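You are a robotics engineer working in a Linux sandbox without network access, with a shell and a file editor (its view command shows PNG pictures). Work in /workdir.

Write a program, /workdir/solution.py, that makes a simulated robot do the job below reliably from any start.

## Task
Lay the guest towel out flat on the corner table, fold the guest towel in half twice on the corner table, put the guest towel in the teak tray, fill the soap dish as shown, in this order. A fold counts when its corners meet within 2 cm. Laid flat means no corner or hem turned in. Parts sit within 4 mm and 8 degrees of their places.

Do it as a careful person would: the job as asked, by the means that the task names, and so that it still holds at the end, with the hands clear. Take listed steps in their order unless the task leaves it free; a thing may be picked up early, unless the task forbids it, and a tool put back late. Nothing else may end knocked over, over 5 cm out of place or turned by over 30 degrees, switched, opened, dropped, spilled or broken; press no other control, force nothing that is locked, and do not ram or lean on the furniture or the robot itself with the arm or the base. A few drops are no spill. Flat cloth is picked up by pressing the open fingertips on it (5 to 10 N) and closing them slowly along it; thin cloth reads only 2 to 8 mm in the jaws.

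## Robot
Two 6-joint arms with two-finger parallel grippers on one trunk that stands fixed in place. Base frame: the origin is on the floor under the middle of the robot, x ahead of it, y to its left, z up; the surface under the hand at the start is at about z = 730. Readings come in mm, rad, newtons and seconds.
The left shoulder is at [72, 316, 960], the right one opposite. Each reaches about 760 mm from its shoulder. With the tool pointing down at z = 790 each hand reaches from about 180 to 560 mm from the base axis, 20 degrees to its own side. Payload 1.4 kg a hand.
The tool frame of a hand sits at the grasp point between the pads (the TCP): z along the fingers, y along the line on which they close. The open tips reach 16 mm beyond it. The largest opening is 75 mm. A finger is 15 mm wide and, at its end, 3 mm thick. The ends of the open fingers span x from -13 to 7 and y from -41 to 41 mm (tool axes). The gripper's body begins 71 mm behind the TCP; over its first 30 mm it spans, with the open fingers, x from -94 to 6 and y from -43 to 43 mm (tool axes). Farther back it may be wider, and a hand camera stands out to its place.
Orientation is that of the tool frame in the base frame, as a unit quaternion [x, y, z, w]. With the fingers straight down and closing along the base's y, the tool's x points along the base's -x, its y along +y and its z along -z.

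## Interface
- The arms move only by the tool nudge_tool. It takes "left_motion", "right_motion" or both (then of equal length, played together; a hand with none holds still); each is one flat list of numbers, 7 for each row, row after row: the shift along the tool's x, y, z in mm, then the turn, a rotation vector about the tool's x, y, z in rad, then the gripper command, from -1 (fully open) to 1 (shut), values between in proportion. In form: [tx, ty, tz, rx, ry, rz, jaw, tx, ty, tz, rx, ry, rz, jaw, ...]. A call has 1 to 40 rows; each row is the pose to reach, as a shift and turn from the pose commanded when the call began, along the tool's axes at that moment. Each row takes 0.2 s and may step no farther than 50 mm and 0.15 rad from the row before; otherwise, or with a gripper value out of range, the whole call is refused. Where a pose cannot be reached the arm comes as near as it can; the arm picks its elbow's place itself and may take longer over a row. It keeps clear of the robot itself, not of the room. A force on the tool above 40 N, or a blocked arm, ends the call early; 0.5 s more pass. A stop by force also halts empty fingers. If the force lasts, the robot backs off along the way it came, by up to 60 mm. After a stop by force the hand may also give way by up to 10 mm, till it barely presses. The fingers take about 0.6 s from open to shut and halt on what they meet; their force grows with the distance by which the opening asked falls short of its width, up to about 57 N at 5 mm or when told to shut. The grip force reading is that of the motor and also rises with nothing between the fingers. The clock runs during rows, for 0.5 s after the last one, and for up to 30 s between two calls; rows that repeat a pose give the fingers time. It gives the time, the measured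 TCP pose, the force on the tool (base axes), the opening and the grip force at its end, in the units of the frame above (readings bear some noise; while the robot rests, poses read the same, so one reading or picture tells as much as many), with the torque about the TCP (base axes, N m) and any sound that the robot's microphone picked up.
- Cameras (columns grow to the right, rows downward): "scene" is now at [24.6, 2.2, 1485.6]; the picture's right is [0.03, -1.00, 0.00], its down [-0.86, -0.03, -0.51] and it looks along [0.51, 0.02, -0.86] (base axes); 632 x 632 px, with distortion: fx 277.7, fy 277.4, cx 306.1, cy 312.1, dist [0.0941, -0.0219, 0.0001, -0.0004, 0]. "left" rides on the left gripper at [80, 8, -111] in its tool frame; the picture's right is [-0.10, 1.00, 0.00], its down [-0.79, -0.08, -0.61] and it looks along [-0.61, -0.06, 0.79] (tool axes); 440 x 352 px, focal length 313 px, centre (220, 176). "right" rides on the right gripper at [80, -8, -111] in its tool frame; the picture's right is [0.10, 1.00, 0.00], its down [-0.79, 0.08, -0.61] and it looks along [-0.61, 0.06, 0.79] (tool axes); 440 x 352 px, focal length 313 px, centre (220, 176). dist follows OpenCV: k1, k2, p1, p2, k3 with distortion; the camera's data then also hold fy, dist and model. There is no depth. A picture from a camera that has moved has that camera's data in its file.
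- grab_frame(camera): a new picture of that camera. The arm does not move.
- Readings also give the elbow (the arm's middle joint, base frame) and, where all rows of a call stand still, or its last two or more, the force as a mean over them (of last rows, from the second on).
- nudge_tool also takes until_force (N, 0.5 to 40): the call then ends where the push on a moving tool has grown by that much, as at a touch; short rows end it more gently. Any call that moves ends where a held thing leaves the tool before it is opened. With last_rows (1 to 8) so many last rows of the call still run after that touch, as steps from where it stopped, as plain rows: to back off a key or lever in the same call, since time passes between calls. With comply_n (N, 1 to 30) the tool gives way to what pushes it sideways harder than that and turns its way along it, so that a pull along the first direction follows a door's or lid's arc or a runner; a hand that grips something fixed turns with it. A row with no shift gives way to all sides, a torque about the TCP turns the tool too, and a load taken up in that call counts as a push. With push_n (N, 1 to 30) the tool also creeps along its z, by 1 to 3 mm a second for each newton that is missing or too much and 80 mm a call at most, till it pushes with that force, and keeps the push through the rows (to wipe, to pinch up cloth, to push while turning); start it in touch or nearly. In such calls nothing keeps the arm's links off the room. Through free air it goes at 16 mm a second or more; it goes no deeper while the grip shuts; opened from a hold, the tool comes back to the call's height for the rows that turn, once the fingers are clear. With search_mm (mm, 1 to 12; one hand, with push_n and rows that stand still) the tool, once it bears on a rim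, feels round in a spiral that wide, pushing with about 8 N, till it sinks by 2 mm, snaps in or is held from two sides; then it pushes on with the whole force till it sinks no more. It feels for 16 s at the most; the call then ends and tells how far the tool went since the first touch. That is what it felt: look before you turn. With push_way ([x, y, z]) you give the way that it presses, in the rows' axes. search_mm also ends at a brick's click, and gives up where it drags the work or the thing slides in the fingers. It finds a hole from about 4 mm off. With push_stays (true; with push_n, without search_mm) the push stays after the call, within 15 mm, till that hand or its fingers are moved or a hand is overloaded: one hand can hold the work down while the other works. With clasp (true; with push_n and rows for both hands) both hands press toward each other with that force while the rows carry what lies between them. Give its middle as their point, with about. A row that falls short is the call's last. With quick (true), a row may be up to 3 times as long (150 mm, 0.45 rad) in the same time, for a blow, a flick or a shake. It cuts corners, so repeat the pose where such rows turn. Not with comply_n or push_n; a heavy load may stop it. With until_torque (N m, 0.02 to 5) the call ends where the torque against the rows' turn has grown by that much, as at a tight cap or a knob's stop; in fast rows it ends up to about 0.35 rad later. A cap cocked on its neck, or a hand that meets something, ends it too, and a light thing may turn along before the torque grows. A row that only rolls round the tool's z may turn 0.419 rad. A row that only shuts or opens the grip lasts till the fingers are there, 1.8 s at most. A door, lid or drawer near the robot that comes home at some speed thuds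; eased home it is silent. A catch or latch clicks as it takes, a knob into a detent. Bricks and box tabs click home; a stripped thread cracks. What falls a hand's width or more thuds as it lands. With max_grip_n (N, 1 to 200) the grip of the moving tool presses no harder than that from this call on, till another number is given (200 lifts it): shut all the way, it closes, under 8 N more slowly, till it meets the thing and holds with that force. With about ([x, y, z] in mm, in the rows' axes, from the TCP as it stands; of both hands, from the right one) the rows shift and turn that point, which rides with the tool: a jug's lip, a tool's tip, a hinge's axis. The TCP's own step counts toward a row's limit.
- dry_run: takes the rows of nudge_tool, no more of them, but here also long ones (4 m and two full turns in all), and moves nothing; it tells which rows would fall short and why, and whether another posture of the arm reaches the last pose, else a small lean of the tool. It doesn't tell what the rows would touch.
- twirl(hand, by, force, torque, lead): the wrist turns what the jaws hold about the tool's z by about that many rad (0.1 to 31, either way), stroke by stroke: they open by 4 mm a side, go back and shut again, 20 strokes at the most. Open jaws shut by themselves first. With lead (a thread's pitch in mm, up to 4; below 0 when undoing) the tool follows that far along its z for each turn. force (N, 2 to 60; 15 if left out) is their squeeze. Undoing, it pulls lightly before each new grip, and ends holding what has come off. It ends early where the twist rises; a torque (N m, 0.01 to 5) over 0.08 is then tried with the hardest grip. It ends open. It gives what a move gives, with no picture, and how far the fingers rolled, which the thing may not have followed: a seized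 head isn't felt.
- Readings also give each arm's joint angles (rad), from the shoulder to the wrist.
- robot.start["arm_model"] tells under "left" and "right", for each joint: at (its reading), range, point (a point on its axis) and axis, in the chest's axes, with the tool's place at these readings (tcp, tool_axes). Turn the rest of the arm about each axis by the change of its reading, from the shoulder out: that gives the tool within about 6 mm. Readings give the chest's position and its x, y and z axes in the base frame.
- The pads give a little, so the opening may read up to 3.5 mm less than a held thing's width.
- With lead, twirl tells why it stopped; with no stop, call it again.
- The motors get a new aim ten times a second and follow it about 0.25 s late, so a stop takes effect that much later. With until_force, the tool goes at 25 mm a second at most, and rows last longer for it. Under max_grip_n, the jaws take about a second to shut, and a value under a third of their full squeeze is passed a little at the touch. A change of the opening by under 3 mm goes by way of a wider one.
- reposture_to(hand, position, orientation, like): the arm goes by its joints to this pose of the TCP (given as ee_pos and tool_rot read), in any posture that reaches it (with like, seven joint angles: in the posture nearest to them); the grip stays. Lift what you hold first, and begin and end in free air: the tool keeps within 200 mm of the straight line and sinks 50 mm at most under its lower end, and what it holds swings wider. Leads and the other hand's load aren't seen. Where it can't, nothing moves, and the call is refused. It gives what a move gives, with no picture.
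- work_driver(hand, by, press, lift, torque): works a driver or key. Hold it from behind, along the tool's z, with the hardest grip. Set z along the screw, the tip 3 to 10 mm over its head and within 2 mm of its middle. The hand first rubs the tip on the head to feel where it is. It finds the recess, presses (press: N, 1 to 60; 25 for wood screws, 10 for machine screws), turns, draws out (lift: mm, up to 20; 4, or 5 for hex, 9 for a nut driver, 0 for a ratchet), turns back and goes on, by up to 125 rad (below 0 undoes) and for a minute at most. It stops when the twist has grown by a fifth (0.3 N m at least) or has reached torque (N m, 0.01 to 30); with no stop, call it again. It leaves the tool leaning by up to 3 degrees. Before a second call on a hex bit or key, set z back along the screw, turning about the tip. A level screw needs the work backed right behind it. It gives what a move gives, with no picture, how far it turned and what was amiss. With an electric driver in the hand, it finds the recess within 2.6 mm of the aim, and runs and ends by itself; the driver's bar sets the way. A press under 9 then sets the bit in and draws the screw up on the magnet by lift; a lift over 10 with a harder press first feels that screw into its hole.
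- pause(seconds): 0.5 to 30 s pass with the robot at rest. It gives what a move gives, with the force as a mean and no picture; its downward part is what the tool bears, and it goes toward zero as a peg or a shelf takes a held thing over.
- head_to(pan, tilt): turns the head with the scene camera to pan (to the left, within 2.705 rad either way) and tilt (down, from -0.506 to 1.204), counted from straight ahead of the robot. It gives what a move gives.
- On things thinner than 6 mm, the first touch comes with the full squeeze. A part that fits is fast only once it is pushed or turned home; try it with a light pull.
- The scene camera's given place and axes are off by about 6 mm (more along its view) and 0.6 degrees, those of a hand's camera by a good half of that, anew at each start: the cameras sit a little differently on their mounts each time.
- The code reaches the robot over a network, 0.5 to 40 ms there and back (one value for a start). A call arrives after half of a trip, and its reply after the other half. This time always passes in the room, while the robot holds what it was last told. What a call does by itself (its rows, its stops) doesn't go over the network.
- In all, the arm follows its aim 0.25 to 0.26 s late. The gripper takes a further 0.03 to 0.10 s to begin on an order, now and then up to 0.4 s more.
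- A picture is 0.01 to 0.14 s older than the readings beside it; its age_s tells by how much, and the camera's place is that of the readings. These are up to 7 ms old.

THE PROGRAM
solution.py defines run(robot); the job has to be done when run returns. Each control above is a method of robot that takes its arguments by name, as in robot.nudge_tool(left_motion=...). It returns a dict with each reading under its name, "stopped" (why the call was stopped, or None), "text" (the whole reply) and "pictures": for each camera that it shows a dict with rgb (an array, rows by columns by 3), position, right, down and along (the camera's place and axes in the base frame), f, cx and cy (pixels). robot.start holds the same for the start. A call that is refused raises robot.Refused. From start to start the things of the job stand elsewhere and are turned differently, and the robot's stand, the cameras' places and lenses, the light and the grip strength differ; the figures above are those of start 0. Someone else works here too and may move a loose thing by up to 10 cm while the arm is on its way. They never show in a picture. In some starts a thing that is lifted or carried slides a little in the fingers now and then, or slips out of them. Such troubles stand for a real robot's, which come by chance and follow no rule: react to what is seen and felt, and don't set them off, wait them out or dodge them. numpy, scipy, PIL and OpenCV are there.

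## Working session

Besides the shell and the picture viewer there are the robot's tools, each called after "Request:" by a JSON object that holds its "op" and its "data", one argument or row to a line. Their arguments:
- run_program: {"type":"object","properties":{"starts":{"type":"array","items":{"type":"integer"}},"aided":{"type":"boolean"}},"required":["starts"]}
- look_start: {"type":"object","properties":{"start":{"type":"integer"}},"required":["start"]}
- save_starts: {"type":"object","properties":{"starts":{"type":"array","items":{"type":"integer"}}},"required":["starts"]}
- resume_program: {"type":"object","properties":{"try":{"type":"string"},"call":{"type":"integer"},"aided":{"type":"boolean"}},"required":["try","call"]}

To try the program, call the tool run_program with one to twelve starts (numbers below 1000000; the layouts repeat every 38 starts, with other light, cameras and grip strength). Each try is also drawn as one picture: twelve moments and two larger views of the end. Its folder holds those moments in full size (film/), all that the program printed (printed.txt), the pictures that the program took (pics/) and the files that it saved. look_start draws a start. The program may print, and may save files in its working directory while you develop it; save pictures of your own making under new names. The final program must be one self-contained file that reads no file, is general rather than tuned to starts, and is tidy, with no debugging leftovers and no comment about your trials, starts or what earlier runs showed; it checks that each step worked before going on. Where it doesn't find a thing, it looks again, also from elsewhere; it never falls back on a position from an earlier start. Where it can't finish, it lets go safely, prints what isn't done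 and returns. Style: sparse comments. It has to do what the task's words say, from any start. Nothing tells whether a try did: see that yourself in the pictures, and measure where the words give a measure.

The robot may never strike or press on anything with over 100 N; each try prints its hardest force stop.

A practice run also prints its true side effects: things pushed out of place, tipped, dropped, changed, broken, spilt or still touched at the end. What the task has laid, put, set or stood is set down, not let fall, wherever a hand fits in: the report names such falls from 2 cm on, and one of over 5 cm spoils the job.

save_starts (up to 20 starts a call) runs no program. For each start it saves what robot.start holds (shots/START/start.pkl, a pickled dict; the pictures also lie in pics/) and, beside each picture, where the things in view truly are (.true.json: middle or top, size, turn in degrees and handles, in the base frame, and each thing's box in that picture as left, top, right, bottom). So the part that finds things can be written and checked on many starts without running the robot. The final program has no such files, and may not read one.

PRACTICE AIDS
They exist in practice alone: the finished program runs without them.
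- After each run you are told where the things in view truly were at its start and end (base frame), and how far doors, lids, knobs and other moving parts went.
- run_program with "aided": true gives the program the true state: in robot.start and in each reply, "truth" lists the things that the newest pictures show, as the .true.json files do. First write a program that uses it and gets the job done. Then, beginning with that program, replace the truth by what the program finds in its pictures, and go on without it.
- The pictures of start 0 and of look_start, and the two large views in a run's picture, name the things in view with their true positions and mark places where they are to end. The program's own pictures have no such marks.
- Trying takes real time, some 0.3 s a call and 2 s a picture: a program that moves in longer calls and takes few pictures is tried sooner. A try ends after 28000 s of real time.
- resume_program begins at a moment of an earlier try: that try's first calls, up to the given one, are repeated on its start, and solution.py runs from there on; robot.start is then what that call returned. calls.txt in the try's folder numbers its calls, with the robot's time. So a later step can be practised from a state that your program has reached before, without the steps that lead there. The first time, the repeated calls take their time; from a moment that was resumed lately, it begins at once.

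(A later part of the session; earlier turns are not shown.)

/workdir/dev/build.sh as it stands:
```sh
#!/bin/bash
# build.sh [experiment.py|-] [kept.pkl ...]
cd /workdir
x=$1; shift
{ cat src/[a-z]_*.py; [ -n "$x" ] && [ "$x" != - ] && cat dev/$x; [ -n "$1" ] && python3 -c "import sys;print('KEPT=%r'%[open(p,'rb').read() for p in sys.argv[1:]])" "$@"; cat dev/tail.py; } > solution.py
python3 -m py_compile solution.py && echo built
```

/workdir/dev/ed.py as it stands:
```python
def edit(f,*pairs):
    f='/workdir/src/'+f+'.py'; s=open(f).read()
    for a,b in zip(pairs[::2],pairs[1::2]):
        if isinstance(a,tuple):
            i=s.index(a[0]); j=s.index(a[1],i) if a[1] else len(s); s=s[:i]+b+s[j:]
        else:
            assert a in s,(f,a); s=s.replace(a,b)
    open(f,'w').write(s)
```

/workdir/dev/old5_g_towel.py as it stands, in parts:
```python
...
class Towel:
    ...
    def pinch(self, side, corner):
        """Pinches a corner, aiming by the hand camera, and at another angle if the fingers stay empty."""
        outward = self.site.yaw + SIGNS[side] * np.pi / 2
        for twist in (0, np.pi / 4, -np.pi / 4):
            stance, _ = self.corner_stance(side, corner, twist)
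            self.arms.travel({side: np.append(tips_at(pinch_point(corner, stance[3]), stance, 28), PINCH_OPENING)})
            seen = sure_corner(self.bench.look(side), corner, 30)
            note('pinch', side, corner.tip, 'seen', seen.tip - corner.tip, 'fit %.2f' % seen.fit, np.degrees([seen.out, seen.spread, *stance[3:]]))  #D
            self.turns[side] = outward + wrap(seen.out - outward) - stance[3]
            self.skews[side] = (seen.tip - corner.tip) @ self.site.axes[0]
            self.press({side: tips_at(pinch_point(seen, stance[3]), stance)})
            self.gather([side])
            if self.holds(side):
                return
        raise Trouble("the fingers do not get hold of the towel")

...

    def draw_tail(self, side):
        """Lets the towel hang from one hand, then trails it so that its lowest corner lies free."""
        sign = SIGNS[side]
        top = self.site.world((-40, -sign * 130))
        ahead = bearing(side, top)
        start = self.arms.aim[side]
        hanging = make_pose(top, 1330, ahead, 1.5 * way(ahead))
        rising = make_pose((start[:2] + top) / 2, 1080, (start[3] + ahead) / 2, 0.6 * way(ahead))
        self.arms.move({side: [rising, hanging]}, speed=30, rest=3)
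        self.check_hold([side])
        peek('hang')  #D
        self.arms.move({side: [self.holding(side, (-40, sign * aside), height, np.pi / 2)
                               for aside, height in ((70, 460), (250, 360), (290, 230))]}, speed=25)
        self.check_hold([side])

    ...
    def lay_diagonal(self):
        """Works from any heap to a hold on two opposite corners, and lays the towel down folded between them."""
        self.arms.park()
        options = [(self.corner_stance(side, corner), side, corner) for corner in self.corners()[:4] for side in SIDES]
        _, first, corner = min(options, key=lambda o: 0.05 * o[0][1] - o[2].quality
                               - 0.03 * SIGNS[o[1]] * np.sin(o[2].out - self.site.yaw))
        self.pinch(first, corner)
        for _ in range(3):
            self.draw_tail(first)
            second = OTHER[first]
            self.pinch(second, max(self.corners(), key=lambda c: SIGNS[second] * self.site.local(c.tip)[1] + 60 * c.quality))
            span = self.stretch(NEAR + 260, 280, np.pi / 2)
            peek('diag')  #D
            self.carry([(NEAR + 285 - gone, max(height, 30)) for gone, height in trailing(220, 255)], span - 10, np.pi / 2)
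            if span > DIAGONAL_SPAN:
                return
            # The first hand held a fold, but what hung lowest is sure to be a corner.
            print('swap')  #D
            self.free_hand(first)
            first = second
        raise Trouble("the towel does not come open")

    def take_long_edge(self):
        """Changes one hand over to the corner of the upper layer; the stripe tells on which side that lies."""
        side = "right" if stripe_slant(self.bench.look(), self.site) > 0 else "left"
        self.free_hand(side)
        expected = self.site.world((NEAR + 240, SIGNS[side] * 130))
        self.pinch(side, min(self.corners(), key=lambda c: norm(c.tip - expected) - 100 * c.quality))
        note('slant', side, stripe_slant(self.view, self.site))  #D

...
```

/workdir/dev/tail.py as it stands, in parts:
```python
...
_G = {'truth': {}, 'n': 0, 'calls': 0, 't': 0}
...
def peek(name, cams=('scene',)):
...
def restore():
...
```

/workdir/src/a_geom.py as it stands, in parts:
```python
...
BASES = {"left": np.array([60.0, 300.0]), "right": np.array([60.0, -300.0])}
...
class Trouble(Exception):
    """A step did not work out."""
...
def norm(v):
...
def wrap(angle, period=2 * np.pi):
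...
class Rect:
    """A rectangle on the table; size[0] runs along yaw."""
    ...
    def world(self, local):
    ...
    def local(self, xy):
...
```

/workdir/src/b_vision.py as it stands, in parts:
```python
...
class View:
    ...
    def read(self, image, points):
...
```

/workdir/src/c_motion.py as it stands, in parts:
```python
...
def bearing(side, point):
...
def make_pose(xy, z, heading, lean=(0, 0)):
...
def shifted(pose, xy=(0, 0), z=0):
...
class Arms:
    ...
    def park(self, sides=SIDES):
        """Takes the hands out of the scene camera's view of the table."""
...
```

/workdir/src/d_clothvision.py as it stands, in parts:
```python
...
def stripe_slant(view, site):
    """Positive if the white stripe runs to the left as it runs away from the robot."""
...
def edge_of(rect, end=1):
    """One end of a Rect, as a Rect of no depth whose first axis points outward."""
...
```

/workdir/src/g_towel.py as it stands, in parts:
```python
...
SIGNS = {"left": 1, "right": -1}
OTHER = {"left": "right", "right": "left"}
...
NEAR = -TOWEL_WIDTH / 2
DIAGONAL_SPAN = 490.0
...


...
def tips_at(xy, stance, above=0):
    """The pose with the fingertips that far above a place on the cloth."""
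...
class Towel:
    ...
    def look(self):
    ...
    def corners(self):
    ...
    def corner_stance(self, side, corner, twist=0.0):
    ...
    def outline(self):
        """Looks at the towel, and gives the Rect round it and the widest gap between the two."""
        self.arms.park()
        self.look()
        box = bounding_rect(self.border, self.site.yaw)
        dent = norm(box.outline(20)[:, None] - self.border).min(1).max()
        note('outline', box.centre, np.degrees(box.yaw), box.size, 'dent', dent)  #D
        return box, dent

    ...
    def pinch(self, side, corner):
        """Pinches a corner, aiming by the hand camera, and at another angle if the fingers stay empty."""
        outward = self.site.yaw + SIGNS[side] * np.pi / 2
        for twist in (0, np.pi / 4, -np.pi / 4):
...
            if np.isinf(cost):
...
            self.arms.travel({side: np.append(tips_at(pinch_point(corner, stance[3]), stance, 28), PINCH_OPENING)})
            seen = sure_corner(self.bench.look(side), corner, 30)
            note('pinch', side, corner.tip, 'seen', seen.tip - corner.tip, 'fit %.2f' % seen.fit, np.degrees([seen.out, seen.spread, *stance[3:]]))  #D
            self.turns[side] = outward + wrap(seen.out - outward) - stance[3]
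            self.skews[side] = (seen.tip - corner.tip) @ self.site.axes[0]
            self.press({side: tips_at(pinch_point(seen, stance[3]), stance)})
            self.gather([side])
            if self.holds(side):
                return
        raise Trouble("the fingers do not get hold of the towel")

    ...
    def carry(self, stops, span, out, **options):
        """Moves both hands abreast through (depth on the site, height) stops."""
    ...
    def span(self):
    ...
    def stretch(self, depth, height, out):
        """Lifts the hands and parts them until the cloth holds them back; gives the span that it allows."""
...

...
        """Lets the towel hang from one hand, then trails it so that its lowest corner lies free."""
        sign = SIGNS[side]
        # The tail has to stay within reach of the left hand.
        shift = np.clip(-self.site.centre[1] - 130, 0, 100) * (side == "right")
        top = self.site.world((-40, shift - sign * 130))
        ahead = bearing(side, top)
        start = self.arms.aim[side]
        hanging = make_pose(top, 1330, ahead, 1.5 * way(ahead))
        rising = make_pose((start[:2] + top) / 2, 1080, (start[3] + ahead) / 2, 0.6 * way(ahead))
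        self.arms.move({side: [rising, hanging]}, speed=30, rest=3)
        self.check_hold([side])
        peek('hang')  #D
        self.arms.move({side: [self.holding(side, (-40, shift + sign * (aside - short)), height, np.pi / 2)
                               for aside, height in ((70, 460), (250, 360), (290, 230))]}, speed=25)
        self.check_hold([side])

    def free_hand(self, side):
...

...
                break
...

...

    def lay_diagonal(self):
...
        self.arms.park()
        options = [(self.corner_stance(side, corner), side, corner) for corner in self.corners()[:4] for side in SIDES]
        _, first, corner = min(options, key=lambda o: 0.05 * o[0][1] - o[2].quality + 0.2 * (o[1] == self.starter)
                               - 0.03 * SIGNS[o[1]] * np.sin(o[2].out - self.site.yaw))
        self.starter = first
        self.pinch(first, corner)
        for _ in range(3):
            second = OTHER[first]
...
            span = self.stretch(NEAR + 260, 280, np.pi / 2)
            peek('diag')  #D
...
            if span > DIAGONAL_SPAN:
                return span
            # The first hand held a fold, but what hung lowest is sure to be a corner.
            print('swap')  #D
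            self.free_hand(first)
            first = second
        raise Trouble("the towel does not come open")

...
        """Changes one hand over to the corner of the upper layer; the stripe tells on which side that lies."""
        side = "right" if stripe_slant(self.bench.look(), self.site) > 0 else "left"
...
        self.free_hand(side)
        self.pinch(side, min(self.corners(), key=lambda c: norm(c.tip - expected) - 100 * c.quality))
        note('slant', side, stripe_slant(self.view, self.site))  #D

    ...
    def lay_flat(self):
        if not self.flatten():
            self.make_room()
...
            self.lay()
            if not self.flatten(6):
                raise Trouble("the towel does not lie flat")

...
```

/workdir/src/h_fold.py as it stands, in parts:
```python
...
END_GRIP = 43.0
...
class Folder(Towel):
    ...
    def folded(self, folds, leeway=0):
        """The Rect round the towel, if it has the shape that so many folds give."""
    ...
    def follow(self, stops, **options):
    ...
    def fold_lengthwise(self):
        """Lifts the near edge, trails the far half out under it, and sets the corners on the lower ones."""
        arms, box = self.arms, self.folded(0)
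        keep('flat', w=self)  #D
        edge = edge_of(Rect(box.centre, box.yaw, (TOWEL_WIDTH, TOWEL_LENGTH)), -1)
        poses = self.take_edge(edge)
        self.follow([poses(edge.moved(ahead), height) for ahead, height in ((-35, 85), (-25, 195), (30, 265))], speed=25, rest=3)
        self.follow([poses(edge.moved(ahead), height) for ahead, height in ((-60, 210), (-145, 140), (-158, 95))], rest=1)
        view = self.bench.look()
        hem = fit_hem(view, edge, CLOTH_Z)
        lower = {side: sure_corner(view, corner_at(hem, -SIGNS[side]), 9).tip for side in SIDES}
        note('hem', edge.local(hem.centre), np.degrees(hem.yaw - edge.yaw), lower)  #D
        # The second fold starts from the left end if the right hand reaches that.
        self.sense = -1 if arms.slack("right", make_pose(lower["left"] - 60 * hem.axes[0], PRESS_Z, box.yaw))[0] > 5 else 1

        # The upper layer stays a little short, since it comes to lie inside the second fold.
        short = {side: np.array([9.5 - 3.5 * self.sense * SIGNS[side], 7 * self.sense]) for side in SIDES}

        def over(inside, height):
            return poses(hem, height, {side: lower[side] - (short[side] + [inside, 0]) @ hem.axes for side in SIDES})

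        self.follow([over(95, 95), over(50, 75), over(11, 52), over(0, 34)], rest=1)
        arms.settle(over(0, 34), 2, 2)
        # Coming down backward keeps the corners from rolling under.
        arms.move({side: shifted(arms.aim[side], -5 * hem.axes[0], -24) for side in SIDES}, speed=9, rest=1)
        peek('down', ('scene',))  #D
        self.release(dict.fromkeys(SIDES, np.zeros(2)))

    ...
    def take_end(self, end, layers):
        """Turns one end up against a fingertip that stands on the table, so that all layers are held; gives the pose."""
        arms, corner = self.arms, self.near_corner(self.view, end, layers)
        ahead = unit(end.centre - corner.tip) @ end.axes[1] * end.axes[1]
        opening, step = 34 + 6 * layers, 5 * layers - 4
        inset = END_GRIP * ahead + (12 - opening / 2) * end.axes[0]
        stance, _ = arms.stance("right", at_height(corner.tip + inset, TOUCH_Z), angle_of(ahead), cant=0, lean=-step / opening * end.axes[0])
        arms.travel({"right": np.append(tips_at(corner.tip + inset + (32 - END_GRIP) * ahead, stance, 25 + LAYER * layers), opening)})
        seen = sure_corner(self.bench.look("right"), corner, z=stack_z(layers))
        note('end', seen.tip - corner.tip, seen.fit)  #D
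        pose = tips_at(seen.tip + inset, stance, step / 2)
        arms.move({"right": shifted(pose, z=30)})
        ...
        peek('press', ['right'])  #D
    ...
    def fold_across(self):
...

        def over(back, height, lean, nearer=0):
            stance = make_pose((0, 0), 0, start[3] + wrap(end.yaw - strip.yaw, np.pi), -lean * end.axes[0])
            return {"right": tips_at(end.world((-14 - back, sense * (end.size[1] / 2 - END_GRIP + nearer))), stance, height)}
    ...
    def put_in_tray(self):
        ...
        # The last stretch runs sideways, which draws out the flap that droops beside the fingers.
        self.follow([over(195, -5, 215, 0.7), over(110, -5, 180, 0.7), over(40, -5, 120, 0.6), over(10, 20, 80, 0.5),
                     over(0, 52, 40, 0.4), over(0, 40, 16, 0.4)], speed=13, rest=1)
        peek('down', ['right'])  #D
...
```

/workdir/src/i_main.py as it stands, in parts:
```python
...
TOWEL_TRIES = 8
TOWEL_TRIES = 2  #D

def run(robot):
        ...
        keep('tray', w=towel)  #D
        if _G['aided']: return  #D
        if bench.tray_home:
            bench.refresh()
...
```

View /workdir/v/s.png

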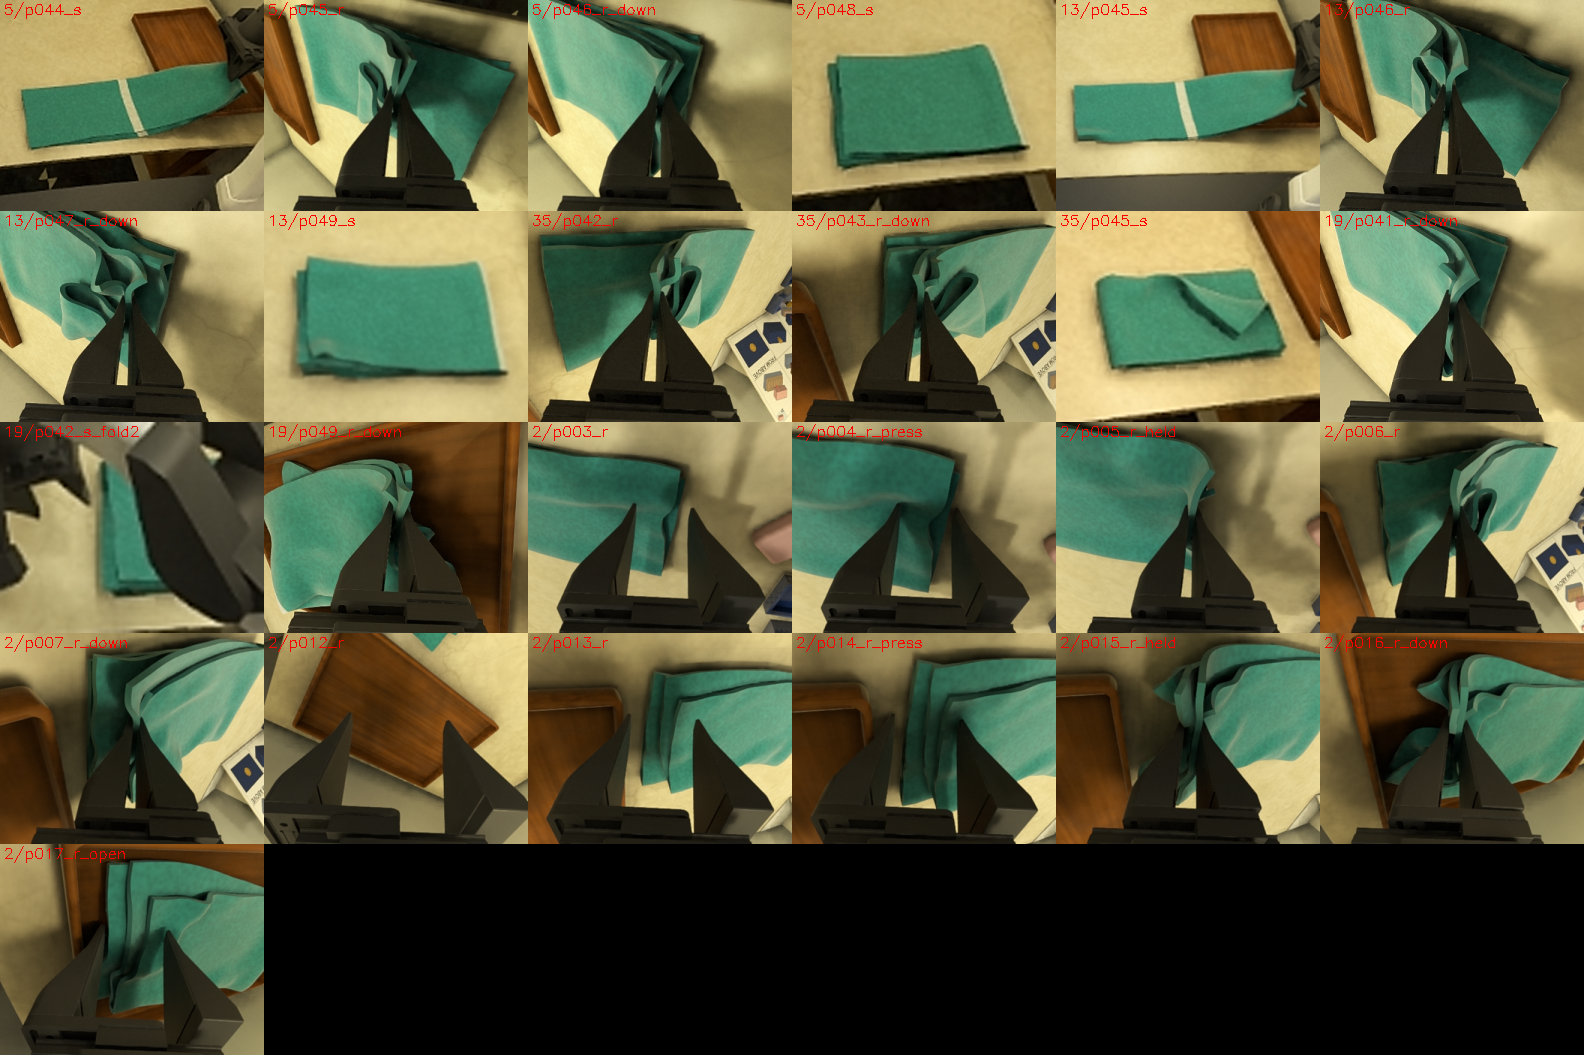

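```bash
cd /workdir && python3 - <<'E'
exec(open('dev/ed.py').read())
edit('g_towel',
"DIAGONAL_SPAN = 490.0\n","DIAGONAL_SPAN = 490.0\nPINCH_REACH = 590.0\n",
"""            stance, _ = self.corner_stance(side, corner, twist)
""","""            stance, cost = self.corner_stance(side, corner, twist)
            if np.isinf(cost):
                raise Trouble("the corner is out of reach")
""",
("    def draw_tail(self, side):","        ahead = bearing(side, top)"),
'''    def draw_tail(self, side, short=0):
        """Lets the towel hang from one hand, then trails it so that its lowest corner lies free."""
        sign = SIGNS[side]
        # The tail has to stay within reach of the left hand.
        shift = np.clip(-self.site.centre[1] - 130, 0, 100) * (side == "right")
        top = self.site.world((-40, shift - sign * 130))
''',
"(-40, shift + sign * aside), height","(-40, shift + sign * (aside - short)), height",
("    def lay_diagonal(self):","        self.arms.park()\n        options"),
'''    def pinch_tail(self, side):
        for short in (0, 120):
            self.draw_tail(OTHER[side], short)
            tail = max(self.corners(), key=lambda c: SIGNS[side] * self.site.local(c.tip)[1] + 60 * c.quality)
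            if np.isfinite(self.corner_stance(side, tail)[1]):
                break
        self.pinch(side, tail)

    def drape(self, span, row):
        """Lays the hanging towel down so that the hands end at the far (row 1) or near (row -1) edge of the site."""
        stops = [(-135, 233), (-37, 187), (51, 121), (99, 55), (120, 30)]
        self.carry([(row * depth, height) for depth, height in stops], span - 10, np.pi / 2)

    def lay_diagonal(self):
        """Works from any heap to a hold on two opposite corners, lays the towel down between them, and gives their span."""
''',
("            self.draw_tail(first)\n","            span = self.stretch(NEAR + 260"),
"""            second = OTHER[first]
            self.pinch_tail(second)
""",
("            stops = [(285, 233)","            # The first hand held"),
"""            self.drape(span, -1)
            if span > DIAGONAL_SPAN:
                return span
""",
("    def take_long_edge(self):","        self.pinch(side, min(self.corners()"),
'''    def take_long_edge(self, span):
        """Changes one hand over to the corner of the upper layer; the stripe tells on which side that lies."""
        side = "right" if stripe_slant(self.bench.look(), self.site) > 0 else "left"
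        expected = self.site.world((90, SIGNS[side] * 130))
        if norm(expected - BASES[side]) > PINCH_REACH:
            # Laid the other way, the towel has its other layer on top and its corners near.
            self.carry([(-110, 280)], span - 10, np.pi / 2, rest=2)
            self.drape(span, 1)
            side = OTHER[side]
            expected = self.site.world((-90, SIGNS[side] * 130))
        self.free_hand(side)
''',
"""            self.lay_diagonal()
            self.take_long_edge()
""","""            self.take_long_edge(self.lay_diagonal())
""")
edit('h_fold',"opening, step = 42 + 2 * layers,","opening, step = 34 + 6 * layers,")
E
cat > dev/x60.py <<'E'
def experiment(robot):
    self=restore()['w']
    arms, box, sense = self.arms, self.folded(1), self.sense
    strip = Rect(box.centre, box.yaw + np.pi / 2, box.size[::-1])
    start, end = self.take_end(edge_of(strip, -sense), 2), edge_of(strip, sense)
    def over(back, height, lean, nearer=0, yaw=0):
        stance = make_pose((0, 0), 0, start[3] + wrap(end.yaw - strip.yaw, np.pi) + sense*yaw, -lean * end.axes[0])
        return {"right": tips_at(end.world((-14 - back, sense * (end.size[1] / 2 - END_GRIP + nearer))), stance, height)}
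    lean=0.7
    def first():
        self.follow([{"right": shifted(start, ahead * end.axes[0], height)} for ahead, height in ((60, 90), (75, 135))], rest=1)
        self.follow([over(235, 155, 0.5 * lean), over(125, 105, 0.85 * lean), over(65, 60, lean, 12)], rest=1)
        peek('look',['right'])
    def back():
        self.follow([over(125,105,.6),over(235,155,.35),{"right": shifted(start, 75 * end.axes[0], 135)},{"right": shifted(start, 25 * end.axes[0], 50)}],speed=25)
    first()
    for n in (-15,-35,-55):
        self.follow([over(110,100,.6,n)],speed=14,rest=1); peek('side%d'%-n,['right'])
    self.follow([over(75, 90, lean, -45), over(25, 50, lean, -10), over(0, 22, lean)], speed=14, rest=1); peek('dnA',['right','scene'])
    back(); first()
    for y in (0,.4,.8):
        self.follow([over(160,130,.5,0,y)],speed=14,rest=1); peek('yaw%d'%(10*y),['right'])
    self.follow([over(75, 90, lean, -25,.4), over(25, 50, lean, -3), over(0, 22, lean)], speed=14, rest=1); peek('dnB',['right','scene'])
    back()
    self.follow([{"right": shifted(start, ahead * end.axes[0], height)} for ahead, height in ((60, 90), (75, 135))], rest=1)
    self.follow([over(235, 200, 0.5 * lean,-15,.7), over(125, 125, 0.85 * lean,-35,.7), over(65, 60, lean, 12)], rest=1)
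    peek('lookC',['right','scene'])
    self.follow([over(160, 130, 0.7 * lean, -15), over(75, 90, lean, -25), over(25, 50, lean, -3), over(0, 22, lean)], speed=14, rest=1); peek('dnC',['right','scene'])
E
dev/build.sh x60.py runs/078_start2/keep_strip109.pkl
```

```text
built
```

Request:
{"op": "resume_program", "data": {
  "try": "078_start2",
  "call": 109,
  "aided": true
}}

```text
start 2: the program ran to its end; ended at 302 s after 47 calls; force stops 0; side effects: guest towel is still touched; picture: runs/092_start2/film.png
truly, at the start (base frame, mm): guest towel middle [342.0, -125.0, 753.0], its own corners [[376.0, -24.0, 733.0], [297.0, -169.0, 733.0], [317.0, -290.0, 733.0], [432.0, -25.0, 733.0]], 24% lying open; corner table top [495.0, -170.0, 730.0], turned -90.0 degrees; vanity tray top [424.0, -401.0, 736.0], turned -89.0 degrees; soap drainer middle [317.0, 299.0, 741.0], turned 66.0 degrees; soap bar middle [333.0, 147.0, 740.0], turned -42.0 degrees; dish lid middle [533.0, 249.0, 756.0], turned 95.0 degrees; soap dish middle [432.0, 220.0, 738.0], turned -90.0 degrees; teak tray middle [424.0, -401.0, 744.0], turned -89.0 degrees
truly, at the end (base frame, mm): guest towel middle [314.0, -359.0, 742.0], its own corners [[238.0, -475.0, 750.0], [236.0, -472.0, 739.0], [241.0, -472.0, 733.0], [259.0, -466.0, 757.0]], 25% lying open; corner table top [495.0, -170.0, 730.0], turned -90.0 degrees; soap drainer middle [317.0, 299.0, 741.0], turned 66.0 degrees; soap bar middle [333.0, 147.0, 740.0], turned -42.0 degrees; dish lid middle [533.0, 249.0, 756.0], turned 95.0 degrees; teak tray middle [416.0, -598.0, 744.0], turned -91.0 degrees
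calls 156 sim 301.8 real 527
```

```bash
cd /workdir && ls runs | tail -1 && python3 dev/sh.py 6 092_start2:look,side,dn,yaw:z
```

```text
092_start2
```

View /workdir/v/s.png

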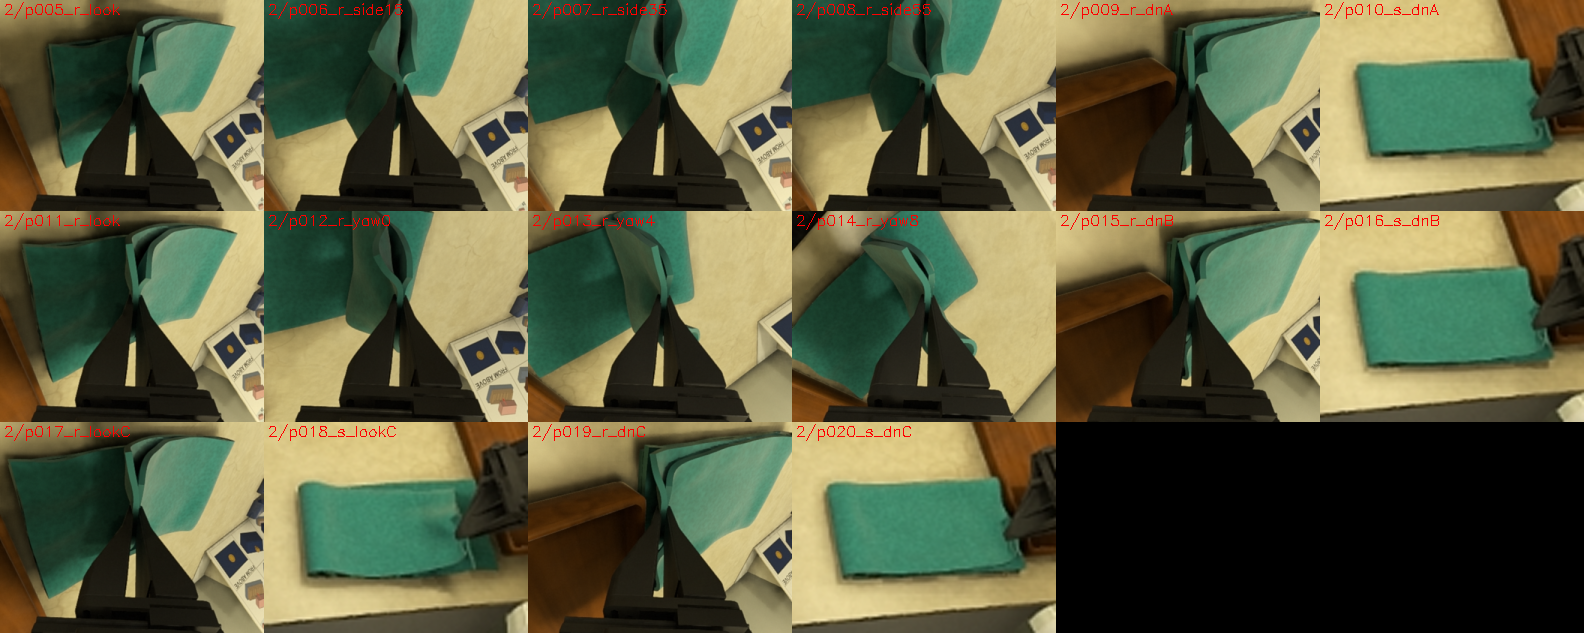

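```bash
cd /workdir && python3 - <<'E'
exec(open('dev/ed.py').read())
edit('h_fold',
"[9.5 - 3.5 * self.sense * SIGNS[side], 7 * self.sense]","[8.5 - 3.5 * self.sense * SIGNS[side], 9 * self.sense]",
"""        def over(back, height, lean, nearer=0):
            stance = make_pose((0, 0), 0, start[3] + wrap(end.yaw - strip.yaw, np.pi), -lean""",
"""        def over(back, height, lean, nearer=2, turn=0):
            stance = make_pose((0, 0), 0, start[3] + wrap(end.yaw - strip.yaw, np.pi) + sense * turn, -lean""",
"""        self.follow([over(160, 130, 0.7 * lean, -15), over(75, 90, lean, -25), over(25, 50, lean, -3), over(0, 22, lean)], speed=14, rest=1)
""","""        # Backing up with a turn sheds the flap that may have flopped on top beside the fingers.
        self.follow([over(160, 130, 0.7 * lean, -25, 0.7), over(75, 90, lean, -38, 0.4), over(25, 50, lean, -5), over(0, 22, lean)],
                    speed=14, rest=1)
""",
"""over(10, 20, 80, 0.5),
                     over(0, 52, 40, 0.4), over(0, 40, 16, 0.4)]""","""over(10, 24, 85, 0.5),
                     over(0, 54, 50, 0.4), over(0, 37, 16, 0.4)]""")
edit('i_main',"TOWEL_TRIES = 2  #D","TOWEL_TRIES = 3  #D","        if _G['aided']: return  #D\n","")
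E
dev/build.sh -; cat src/f_parts.py
```

```text
built
# ---------------------------------------------------------------- the soap set

SEATS = {"drainer": 5.0, "bar": 19.0, "lid": 17.0}
GRIP_HEIGHTS = {"drainer": 11.0, "bar": 9.0, "lid": 36.0}
GRIP_WIDTHS = {"drainer": 56.0, "bar": 40.0, "lid": 20.0}
TOPS = {"tray": 40.0, "dish": 40.0, "lid": 53.0, "drainer": 22.0, "bar": 21.0}
HOVER = 24.0


def vantages(view, name, place):
    """Shifts of the hand, rated by their shortness and by how they show both long and short edges of a thing."""
    shifts = product(*[np.arange(-90, 91, 15)] * 2, [0], [0], [0], [0])
    points, _, weights = edge_points(name, place - shifts, view.eye, 10)
    shown = (view.read(view.clear, points) * weights).reshape(-1, 2, 2, 20).sum((1, 3))
    return shifts, np.minimum(shown, 6).prod(1) - norm(shifts) / 12


class Part:
    """One part of the soap set, moved by the left hand; a place is the pose of a thing's foot."""

    def __init__(self, bench, name):
        self.bench, self.arms, self.name = bench, bench.arms, name
        self.opening = min(GRIP_WIDTHS[name] + 22, OPEN)
        self.offset, self.turn, self.lean = np.zeros(3), 0.0, 0.0
        self.skew = np.zeros(2)

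    def hand_at(self, place, above=0):
        heading = place[3] + self.turn
        pose = make_pose(place, place[2] + above, heading, self.lean * way(heading))
        pose[:3] += rot_z(heading) @ self.offset
        pose[3] = bearing("left", pose) + wrap(heading - bearing("left", pose))
        return pose

    def choose_grip(self, *places):
        """Finds a grip that suits all places; gives them, each turned the way round that it is to be met, and the cost."""
        options = []
        for turn, lean in product(np.arange(8 if self.name == "lid" else 1) * np.pi / 8, np.arange(-0.5, 0.71, 0.05)):
            self.turn, self.lean = turn, lean
            self.offset = np.array([0, 0, GRIP_HEIGHTS[self.name] + 7]) - (TIP - 7) * np.array([np.sin(lean), 0, -np.cos(lean)])
            cost, chosen = abs(lean) + 0.1 * abs(turn - np.pi / 2) * (self.name == "lid"), []
            for place in places:
                ways = [place, place + make_pose((0, 0), 0, np.pi)]
                slack = np.min([self.arms.slack("left", [self.hand_at(one, above) for one in ways]) for above in (-5, 45)], 0)
                cost += 0.02 * max(15 - slack.max(), 0) + 0.08 * max(3 - slack.max(), 0)
                chosen.append(ways[slack.argmax()])
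            options.append((cost, turn, lean, self.offset, chosen))
        cost, self.turn, self.lean, self.offset, chosen = min(options, key=lambda option: option[0])
        note('grip', self.name, cost, np.degrees(self.turn), self.lean)  #D
        return *chosen, cost

    def view_of(self, place):
        """Looks at a place from the posture in which it is to be met."""
        pose = self.hand_at(place, 10 - GRIP_HEIGHTS[self.name])
        pose[:3] += frame(pose) @ (15, 0, -60)
        self.arms.travel({"left": np.append(pose, OPEN)})
        return self.bench.look("left")

    def locate(self, view, name, place, doubt=(42, 20, 0.25, 0.02), least=0.28):
        """Finds a thing in the hand's own reckoning."""
        found, fit = fit_part(view, name, place, doubt)
        note('locate', name, found[:3] - place[:3], np.degrees(found[3:] - place[3:]), fit)  #D
        if fit < least:
            raise Trouble(f"the {name} is not where it was")
        return found

    def is_held(self):
        return self.arms.aim["left"][6] == SHUT and abs(self.arms.gap("left") - GRIP_WIDTHS[self.name]) < 7

    def look_past(self):
        """Notes where the part is in the fingers, and gives the view of what lies round it."""
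        if not self.is_held():
            raise Trouble(f"the {self.name} is not in the fingers")
        view, size = self.bench.look("left"), SIZES[self.name]
        hand = view.hand
        guess = np.append(hand[:3] - rot_z(hand[3]) @ self.offset, [hand[3] - self.turn, 0, 0])
        place = self.locate(view, self.name, guess, (12, 1, 0.13, 0.05))
        if norm(place[4:]) > 0.16:
            raise Trouble(f"the {self.name} has tipped in the fingers")
        self.offset, self.turn = rot_z(-hand[3]) @ (hand - place)[:3], hand[3] - place[3]
        view.hide(box_points(Rect(place, place[3], size), size[2]) + UP * (place[2] - TABLE_Z))
        return view

    def pick(self, place):
        arms = self.arms
        arms.grip(["left"], self.opening)
        for above in (HOVER - 4, HOVER - 14, 0):
            arms.settle({"left": self.hand_at(place, above)}, 1.5, 1 + (above == 0))
        arms.grip(["left"], SHUT, speed=OPEN, rest=3, max_grip_n=30)
        self.offset[2] = arms.pose("left")[2] - place[2]
        arms.move({"left": shifted(arms.aim["left"], z=40)}, speed=12, rest=1)
        self.look_past()

    def fetch(self, place):
        found = self.locate(self.view_of(place), self.name, place)
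        self.skew = found[:2] - place[:2]
        self.arms.move({"left": self.hand_at(found, HOVER + 4)}, speed=20, rest=1)
        self.pick(self.locate(self.bench.look("left"), self.name, found, (9, 4, 0.07, 0.02), 0.42))

    def carry(self, place):
        """Takes the part over a place, no higher than the things on its way call for."""
        path = np.linspace(self.arms.aim["left"][:2], place[:2], 12)
        tops = [TOPS[name] for name, rect in self.bench.things.items() if name != self.name and rect.distance(path).min() < 100]
        goal = self.hand_at(place, max(tops, default=12) + 18)
        self.arms.travel({"left": goal}, speed=20, safe=goal[2])

    def lower(self, seat):
        """Lowers the part until it bears; gives how far it stays above its seat."""
        arms, limit = self.arms, 16
        for _ in range(16):
            miss = seat - arms.pose("left")
            height, miss[2] = -miss[2], -5
            arms.move({"left": arms.aim["left"][:6] + np.clip(miss, -6, 6) * [1, 1, 1, 0.5, 0, 0]})
            above, force = arms.pose("left")[2] - seat[2], arms.reading["left_ft_force"][2]
            if height - above > 3.5:
                limit = force + 4
            if force > limit or above < -12:
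                break
        note('down', arms.pose('left')[:2] - seat[:2], above, 'true', '')  #D
        return above

    def let_go(self):
        arms = self.arms
        arms.move({"left": arms.deeper("left", -max(arms.reading["left_ft_force"][2] - 1, 0) * arms.give("left"))})
        arms.grip(["left"], self.opening, speed=OPEN, rest=2, max_grip_n=200)
        arms.move({"left": shifted(arms.aim["left"], z=50)}, speed=15)

    def free_spot(self):
        """The nearest place with room all round at which the part is easy to take again."""
        bench, here = self.bench, self.arms.aim["left"]
        others = [rect for name, rect in bench.things.items() if name != self.name] + [bench.card] + bench.reserved
        spots = [Rect(bench.table.world(spot[:2]), bench.table.yaw + spot[2] - self.turn, SIZES[self.name])
                 for spot in product(np.arange(-260, 150, 20), np.arange(0, 540, 20), [-np.pi / 2, 0, np.pi / 2])]
        slacks = self.arms.slack("left", [self.hand_at(place_of(spot), -10) for spot in spots])

        def cost(spot, slack):
            margins = [spot.gap(other) - 50 for other in others]
            margins += [-2 * (bench.table.distance(spot.corners()).max() + 20), 3 * (slack - 5),
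                        0.5 * (spot.centre[0] - 290), 0.5 * (470 - norm(spot.centre - BASES["left"]))]
            return norm(spot.centre - here[:2]) - (np.minimum(margins, 0) ** 3).sum() / 20

        return shifted(place_of(spots[np.argmin(list(map(cost, spots, slacks)))]), self.skew)

    def put_down(self):
        """Empties the hand on a free spot."""
        if self.is_held():
            spot = self.free_spot()
            self.carry(spot)
            self.lower(self.hand_at(spot))
        self.let_go()
        self.bench.refresh()

    def set_aside(self):
        start, _ = self.choose_grip(place_of(self.bench.find(self.name)))
        self.fetch(start)
        self.put_down()

    def confirm_dish(self, dish):
        """Makes sure that the dish still stands under the held part, which may hide it."""
        arms, view, over = self.arms, self.look_past(), self.arms.aim["left"][:6]
        shifts, merits = vantages(view, "dish", dish)
        shift = shifts[np.argmax(merits + np.minimum(arms.slack("left", over + shifts), 0))]
        note('vantage', shift[:2], merits.max())  #D
        if shift.any():
            arms.move({"left": [shifted(over, z=12), shifted(over + shift, z=12)]}, speed=15, rest=1)
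            view = self.look_past()
            arms.move({"left": shifted(over, z=12)}, speed=15)
        return self.locate(view, "dish", dish, (12, 0.5, 0.07, 0.01))

    def line_up(self, dish):
        """Brings the held part right over the dish; gives the hand's pose once it is seated."""
        for _ in range(4):
            self.arms.settle({"left": self.hand_at(dish, SEATS[self.name] + HOVER)}, 0.8, 4)
            view = self.look_past()
            seen, fit = fit_part(view, "dish", dish, (6, 0.5, 0.03, 0.01))
            note('dish', seen[:3] - dish[:3], fit, 'true', rel(self.name))  #D
            dish = seen if fit > 0.35 else dish
            seat = self.hand_at(dish, SEATS[self.name])
            note('miss', (seat - view.hand)[:2], np.degrees(seat - view.hand)[3])  #D
            if norm(seat[:2] - view.hand[:2]) < 1.3:
                break
        return seat

    def check_seat(self, dish):
        """Looks whether the part sits in its place, and takes it up again if not."""
        shape = "seated " + self.name
        rise = SIZES[self.name][2] - SIZES[shape][2]
        view = self.view_of(shifted(dish, z=SEATS[self.name]))
        if self.name != "lid":
            dish = fit_part(view, "dish", dish, (24, 2, 0.07, 0.02))[0]
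        seat = shifted(dish, z=SEATS[self.name] + rise)
        # The rounded bar does not show its height; it is judged by its place alone.
        doubt, leeway = ((42, 0.3, 0.25, 0.005), 4.5) if self.name == "bar" else ((42, 9, 0.25, 0.1), 8)
        found = self.locate(view, shape, seat, doubt)
        off = found - seat
        note('SEAT', off[:3], np.degrees(off[3:]), 'true', rel(self.name))  #D
        if norm(off[:2]) > leeway or off[2] > 5.5 or abs(off[3]) > 0.1 or norm(off[4:]) > 0.095:
            self.pick(shifted(found, z=2 - rise))
            raise Trouble(f"the {self.name} does not sit in its place")

    def stack(self):
        """Puts the part into or on to the dish."""
        bench = self.bench
        if "dish" not in bench.things:
            self.set_aside()
        if self.name not in bench.things:
            return self.check_seat(self.choose_grip(place_of(bench.find("dish")))[0])
        for last in (False, True):
            start, dish, cost = self.choose_grip(place_of(bench.find(self.name)), place_of(bench.find("dish")))
            if cost < 0.45 or last:
                break
            self.set_aside()
        dish = self.locate(self.view_of(dish), "dish", dish)
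        self.fetch(start)
        self.carry(dish)
        dish = self.confirm_dish(dish)
        for dither in (0, 0, 1.5, -1.5, 0):
            seat = self.line_up(dish)
            if self.lower(shifted(seat, dither * way(seat[3]))) < 5.5:
                break
        self.let_go()
        self.check_seat(dish)


def fill_dish(bench):
    bench.reserved = []
    for name in SEATS:
        part = Part(bench, name)
        bench.refresh()
        persist(part.stack, part.put_down, 5)
        bench.stacked.append(name)
        print(name, rel(name))  #D
```

Request:
{"op": "run_program", "data": {
  "starts": [69,56,57,73,54,51],
  "aided": true
}}

```text
start 69: the program ran to its end; ended at 908 s after 551 calls; force stops 0; side effects: none; picture: runs/093_start69/film.png
truly, at the start (base frame, mm): guest towel middle [433.0, -314.0, 753.0], its own corners [[442.0, -208.0, 733.0], [400.0, -369.0, 733.0], [447.0, -489.0, 733.0], [500.0, -206.0, 733.0]], 24% lying open; corner table top [495.0, -370.0, 730.0], turned -90.0 degrees; soap drainer middle [327.0, 115.0, 741.0], turned -116.0 degrees; soap bar middle [286.0, -11.0, 740.0], turned -118.0 degrees; dish lid middle [526.0, -84.0, 756.0], turned -98.0 degrees; soap dish middle [432.0, 20.0, 738.0], turned -90.0 degrees; teak tray middle [508.0, -659.0, 744.0], turned -110.0 degrees
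truly, at the end (base frame, mm): guest towel middle [504.0, -696.0, 749.0], its own corners [[453.0, -585.0, 748.0], [449.0, -571.0, 761.0], [438.0, -570.0, 754.0], [427.0, -588.0, 743.0]], 27% lying open; corner table top [495.0, -370.0, 730.0], turned -90.0 degrees; vanity tray top [502.0, -679.0, 736.0], turned -111.0 degrees; dish lid middle [445.0, 21.0, 773.0], turned 90.0 degrees
! lid is not in the finger
fold1 30[7,-13,6] 21[-5,-13,12]
fold2 10[20,2,-27] 23[10,-4,-7] 30[4,-7,-8] 21[-6,-13,12]
! towel is out of shape
swap
fold1 30[18,-4,6] 21[6,-8,5]
fold2 10[-3,8,17] 23[-19,4,3] 30[17,-4,6] 21[1,-8,-8]
! tray is not where it was
fold2 10[-3,8,17] 23[-19,4,3] 30[17,-4,6] 21[1,-8,-8]
tray 10[-11,14,16] 23[5,20,12] 30[-27,-9,-4] 21[-11,-3,-8]
! tray is not where it was
! tray is not where it was
! tray did not slide to it
drainer 1,1 z5 y0 t0
bar -1,-1 z19 y1 t0
lid 2,1 z17 y0 t0
calls 551 sim 907.7 real 3927

start 56: the program ran to its end; ended at 1056 s after 588 calls; force stops 0; side effects: none; picture: runs/093_start56/film.png
truly, at the start (base frame, mm): guest towel middle [364.0, -277.0, 753.0], its own corners [[400.0, -176.0, 733.0], [320.0, -321.0, 733.0], [334.0, -449.0, 733.0], [446.0, -170.0, 733.0]], 24% lying open; corner table top [445.0, -320.0, 730.0], turned -90.0 degrees; vanity tray top [341.0, -630.0, 736.0], turned -94.0 degrees; soap drainer middle [236.0, 17.0, 741.0], turned 20.0 degrees; soap bar middle [227.0, 117.0, 740.0], turned 94.0 degrees; dish lid middle [481.0, 4.0, 756.0], turned -68.0 degrees; teak tray middle [341.0, -630.0, 744.0], turned -94.0 degrees; soap dish middle [382.0, 70.0, 738.0], turned -90.0 degrees
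truly, at the end (base frame, mm): guest towel middle [322.0, -639.0, 749.0], its own corners [[226.0, -574.0, 739.0], [224.0, -526.0, 739.0], [215.0, -572.0, 739.0], [228.0, -579.0, 744.0]], 30% lying open; corner table top [445.0, -320.0, 730.0], turned -90.0 degrees; vanity tray top [339.0, -637.0, 736.0], turned -94.0 degrees; soap drainer middle [377.0, 70.0, 746.0], turned -91.0 degrees; soap bar middle [201.0, 111.0, 740.0], turned 93.0 degrees; dish lid middle [481.0, 4.0, 756.0], turned -68.0 degrees
swap
swap
swap
! towel does not come open
swap
swap
swap
! towel does not come open
fold1 30[12,1,7] 21[-17,0,14]
fold2 10[-29,12,30] 23[-1,-10,8] 30[11,0,6] 21[39,-22,-16]
tray 10[-4,53,0] 23[-13,4,-5] 30[3,-4,5] 21[-6,-53,0]
drainer 1,0 z5 y0 t0
! bar is not in the finger
! bar is not in the finger
! bar is not in the finger
! bar is not in the finger
! bar is not in the finger
Stopped, as the bar is not in the fingers. Not done: fill the soap dish.
calls 588 sim 1055.9 real 4775

start 57: the program ran to its end; ended at 1181 s after 693 calls; force stops 0; side effects: none; picture: runs/093_start57/film.png
truly, at the start (base frame, mm): guest towel middle [460.0, -50.0, 753.0], its own corners [[465.0, 57.0, 733.0], [429.0, -107.0, 733.0], [483.0, -218.0, 733.0], [515.0, 73.0, 733.0]], 24% lying open; vanity tray top [542.0, -405.0, 736.0], turned -102.0 degrees; soap drainer middle [399.0, 346.0, 741.0], turned -128.0 degrees; soap bar middle [371.0, 181.0, 740.0], turned -34.0 degrees; dish lid middle [630.0, 238.0, 756.0], turned -87.0 degrees; soap dish middle [532.0, 270.0, 738.0], turned -90.0 degrees
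truly, at the end (base frame, mm): guest towel middle [537.0, -435.0, 749.0], its own corners [[427.0, -490.0, 765.0], [415.0, -478.0, 739.0], [409.0, -480.0, 742.0], [409.0, -487.0, 749.0]], 26% lying open; corner table top [595.0, -120.0, 730.0], turned -90.0 degrees; vanity tray top [541.0, -421.0, 736.0], turned -102.0 degrees; dish lid middle [550.0, 269.0, 773.0], turned -93.0 degrees
! towel does not lie flat
fold1 30[12,-6,-17] 21[-9,-9,-9]
fold2 10[10,-1,6] 30[30,7,-13]
! towel is out of shape
swap
swap
fold1 30[4,9,6] 21[6,5,5]
fold2 10[-4,11,-23] 23[3,-1,-6] 30[-2,16,-12] 21[5,4,5]
tray 10[-15,9,-26] 23[0,7,-7] 30[-20,-1,-16] 21[-5,-3,3]
drainer 1,1 z5 y0 t0
! bar is not where it was
bar 1,1 z19 y1 t0
lid 2,-1 z17 y0 t0
calls 693 sim 1181.5 real 4930

start 73: the program ran to its end; ended at 1078 s after 611 calls; force stops 0; side effects: none; picture: runs/093_start73/film.png
truly, at the start (base frame, mm): guest towel middle [443.0, -201.0, 753.0], its own corners [[443.0, -94.0, 733.0], [415.0, -258.0, 733.0], [472.0, -370.0, 733.0], [494.0, -77.0, 733.0]], 23% lying open; corner table top [545.0, -220.0, 730.0], turned -90.0 degrees; vanity tray top [476.0, -547.0, 736.0], turned -95.0 degrees; soap drainer middle [346.0, 197.0, 741.0], turned -78.0 degrees; soap bar middle [299.0, 83.0, 740.0], turned 99.0 degrees; dish lid middle [580.0, 170.0, 756.0], turned -90.0 degrees; soap dish middle [482.0, 170.0, 738.0], turned -90.0 degrees; teak tray middle [476.0, -547.0, 744.0], turned -95.0 degrees
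truly, at the end (base frame, mm): guest towel middle [457.0, -547.0, 749.0], its own corners [[355.0, -450.0, 742.0], [359.0, -448.0, 751.0], [374.0, -445.0, 758.0], [367.0, -456.0, 739.0]], 26% lying open; corner table top [545.0, -220.0, 730.0], turned -90.0 degrees; vanity tray top [475.0, -556.0, 736.0], turned -95.0 degrees; dish lid middle [497.0, 169.0, 773.0], turned 92.0 degrees
fold1 30[0,-14,13] 21[-17,-12,12]
! towel is out of shape
swap
swap
swap
! towel does not come open
swap
swap
fold1 30[-7,6,-9] 21[-9,10,-6]
fold2 10[-1,4,5] 23[-3,11,17] 30[-6,5,-8] 21[-8,12,4]
tray 10[5,3,9] 23[5,9,20] 30[13,-4,-3] 21[13,2,8]
drainer -1,-1 z5 y0 t0
! bar does not sit in its 
bar 1,-1 z19 y0 t0
lid 0,-1 z17 y1 t0
calls 611 sim 1077.9 real 5026

start 54: the program ran to its end; ended at 592 s after 389 calls; force stops 0; side effects: none; picture: runs/093_start54/film.png
truly, at the start (base frame, mm): guest towel middle [521.0, 103.0, 753.0], its own corners [[582.0, 192.0, 733.0], [467.0, 72.0, 733.0], [448.0, -56.0, 733.0], [627.0, 181.0, 733.0]], 24% lying open; vanity tray top [504.0, -228.0, 736.0], turned -97.0 degrees; soap drainer middle [421.0, 508.0, 741.0], turned 173.0 degrees; soap bar middle [575.0, 323.0, 740.0], turned -100.0 degrees; dish lid middle [618.0, 570.0, 756.0], turned -95.0 degrees; teak tray middle [504.0, -228.0, 744.0], turned -97.0 degrees; soap dish middle [532.0, 470.0, 738.0], turned -90.0 degrees
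truly, at the end (base frame, mm): guest towel middle [489.0, -268.0, 749.0], its own corners [[354.0, -313.0, 739.0], [361.0, -311.0, 751.0], [376.0, -314.0, 757.0], [365.0, -322.0, 739.0]], 26% lying open; corner table top [595.0, 80.0, 730.0], turned -90.0 degrees; vanity tray top [504.0, -239.0, 736.0], turned -96.0 degrees; soap drainer middle [539.0, 470.0, 746.0], turned 91.0 degrees; soap bar middle [539.0, 470.0, 759.0], turned -90.0 degrees; dish lid middle [581.0, 562.0, 770.0], turned -100.0 degrees
fold1 30[-6,-6,-6] 21[-6,-6,-9]
fold2 10[1,-7,6] 23[2,-16,18] 30[-4,-6,-5] 21[-3,-15,7]
tray 10[7,5,13] 23[10,10,19] 30[13,-7,0] 21[16,-2,6]
drainer 0,0 z5 y0 t0
bar 1,2 z19 y0 t0
! dish is not where it was
! lid is not where it was
! lid is not where it was
! lid is not where it was
! lid is not where it was
Stopped, as the lid is not where it was. Not done: fill the soap dish.
calls 389 sim 591.6 real 2174

start 51: the program ran to its end; ended at 513 s after 324 calls; force stops 0; side effects: none; picture: runs/093_start51/film.png
truly, at the start (base frame, mm): guest towel middle [441.0, 12.0, 753.0], its own corners [[465.0, 114.0, 733.0], [400.0, -37.0, 733.0], [431.0, -154.0, 733.0], [520.0, 121.0, 733.0]], 24% lying open; vanity tray top [449.0, -269.0, 736.0], turned -94.0 degrees; soap drainer middle [296.0, 470.0, 741.0], turned 155.0 degrees; soap bar middle [311.0, 271.0, 740.0], turned -95.0 degrees; dish lid middle [533.0, 403.0, 756.0], turned -94.0 degrees; teak tray middle [449.0, -269.0, 744.0], turned -94.0 degrees; soap dish middle [432.0, 370.0, 738.0], turned -90.0 degrees
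truly, at the end (base frame, mm): guest towel middle [445.0, -282.0, 748.0], its own corners [[335.0, -358.0, 743.0], [330.0, -363.0, 747.0], [346.0, -371.0, 755.0], [340.0, -359.0, 739.0]], 26% lying open; corner table top [495.0, -20.0, 730.0], turned -90.0 degrees; vanity tray top [454.0, -279.0, 736.0], turned -95.0 degrees; dish lid middle [435.0, 370.0, 773.0], turned 90.0 degrees
fold1 30[-7,-8,-6] 21[-12,-11,-11]
fold2 10[5,7,3] 23[-2,-4,16] 30[-1,-4,-5] 21[-8,-15,8]
tray 10[-4,-4,4] 23[6,-12,16] 30[6,0,-4] 21[16,-8,8]
! drainer is not in the fi
drainer 1,-1 z5 y1 t0
bar 1,-1 z19 y0 t0
lid 2,0 z17 y0 t0
calls 324 sim 513.4 real 2197
```

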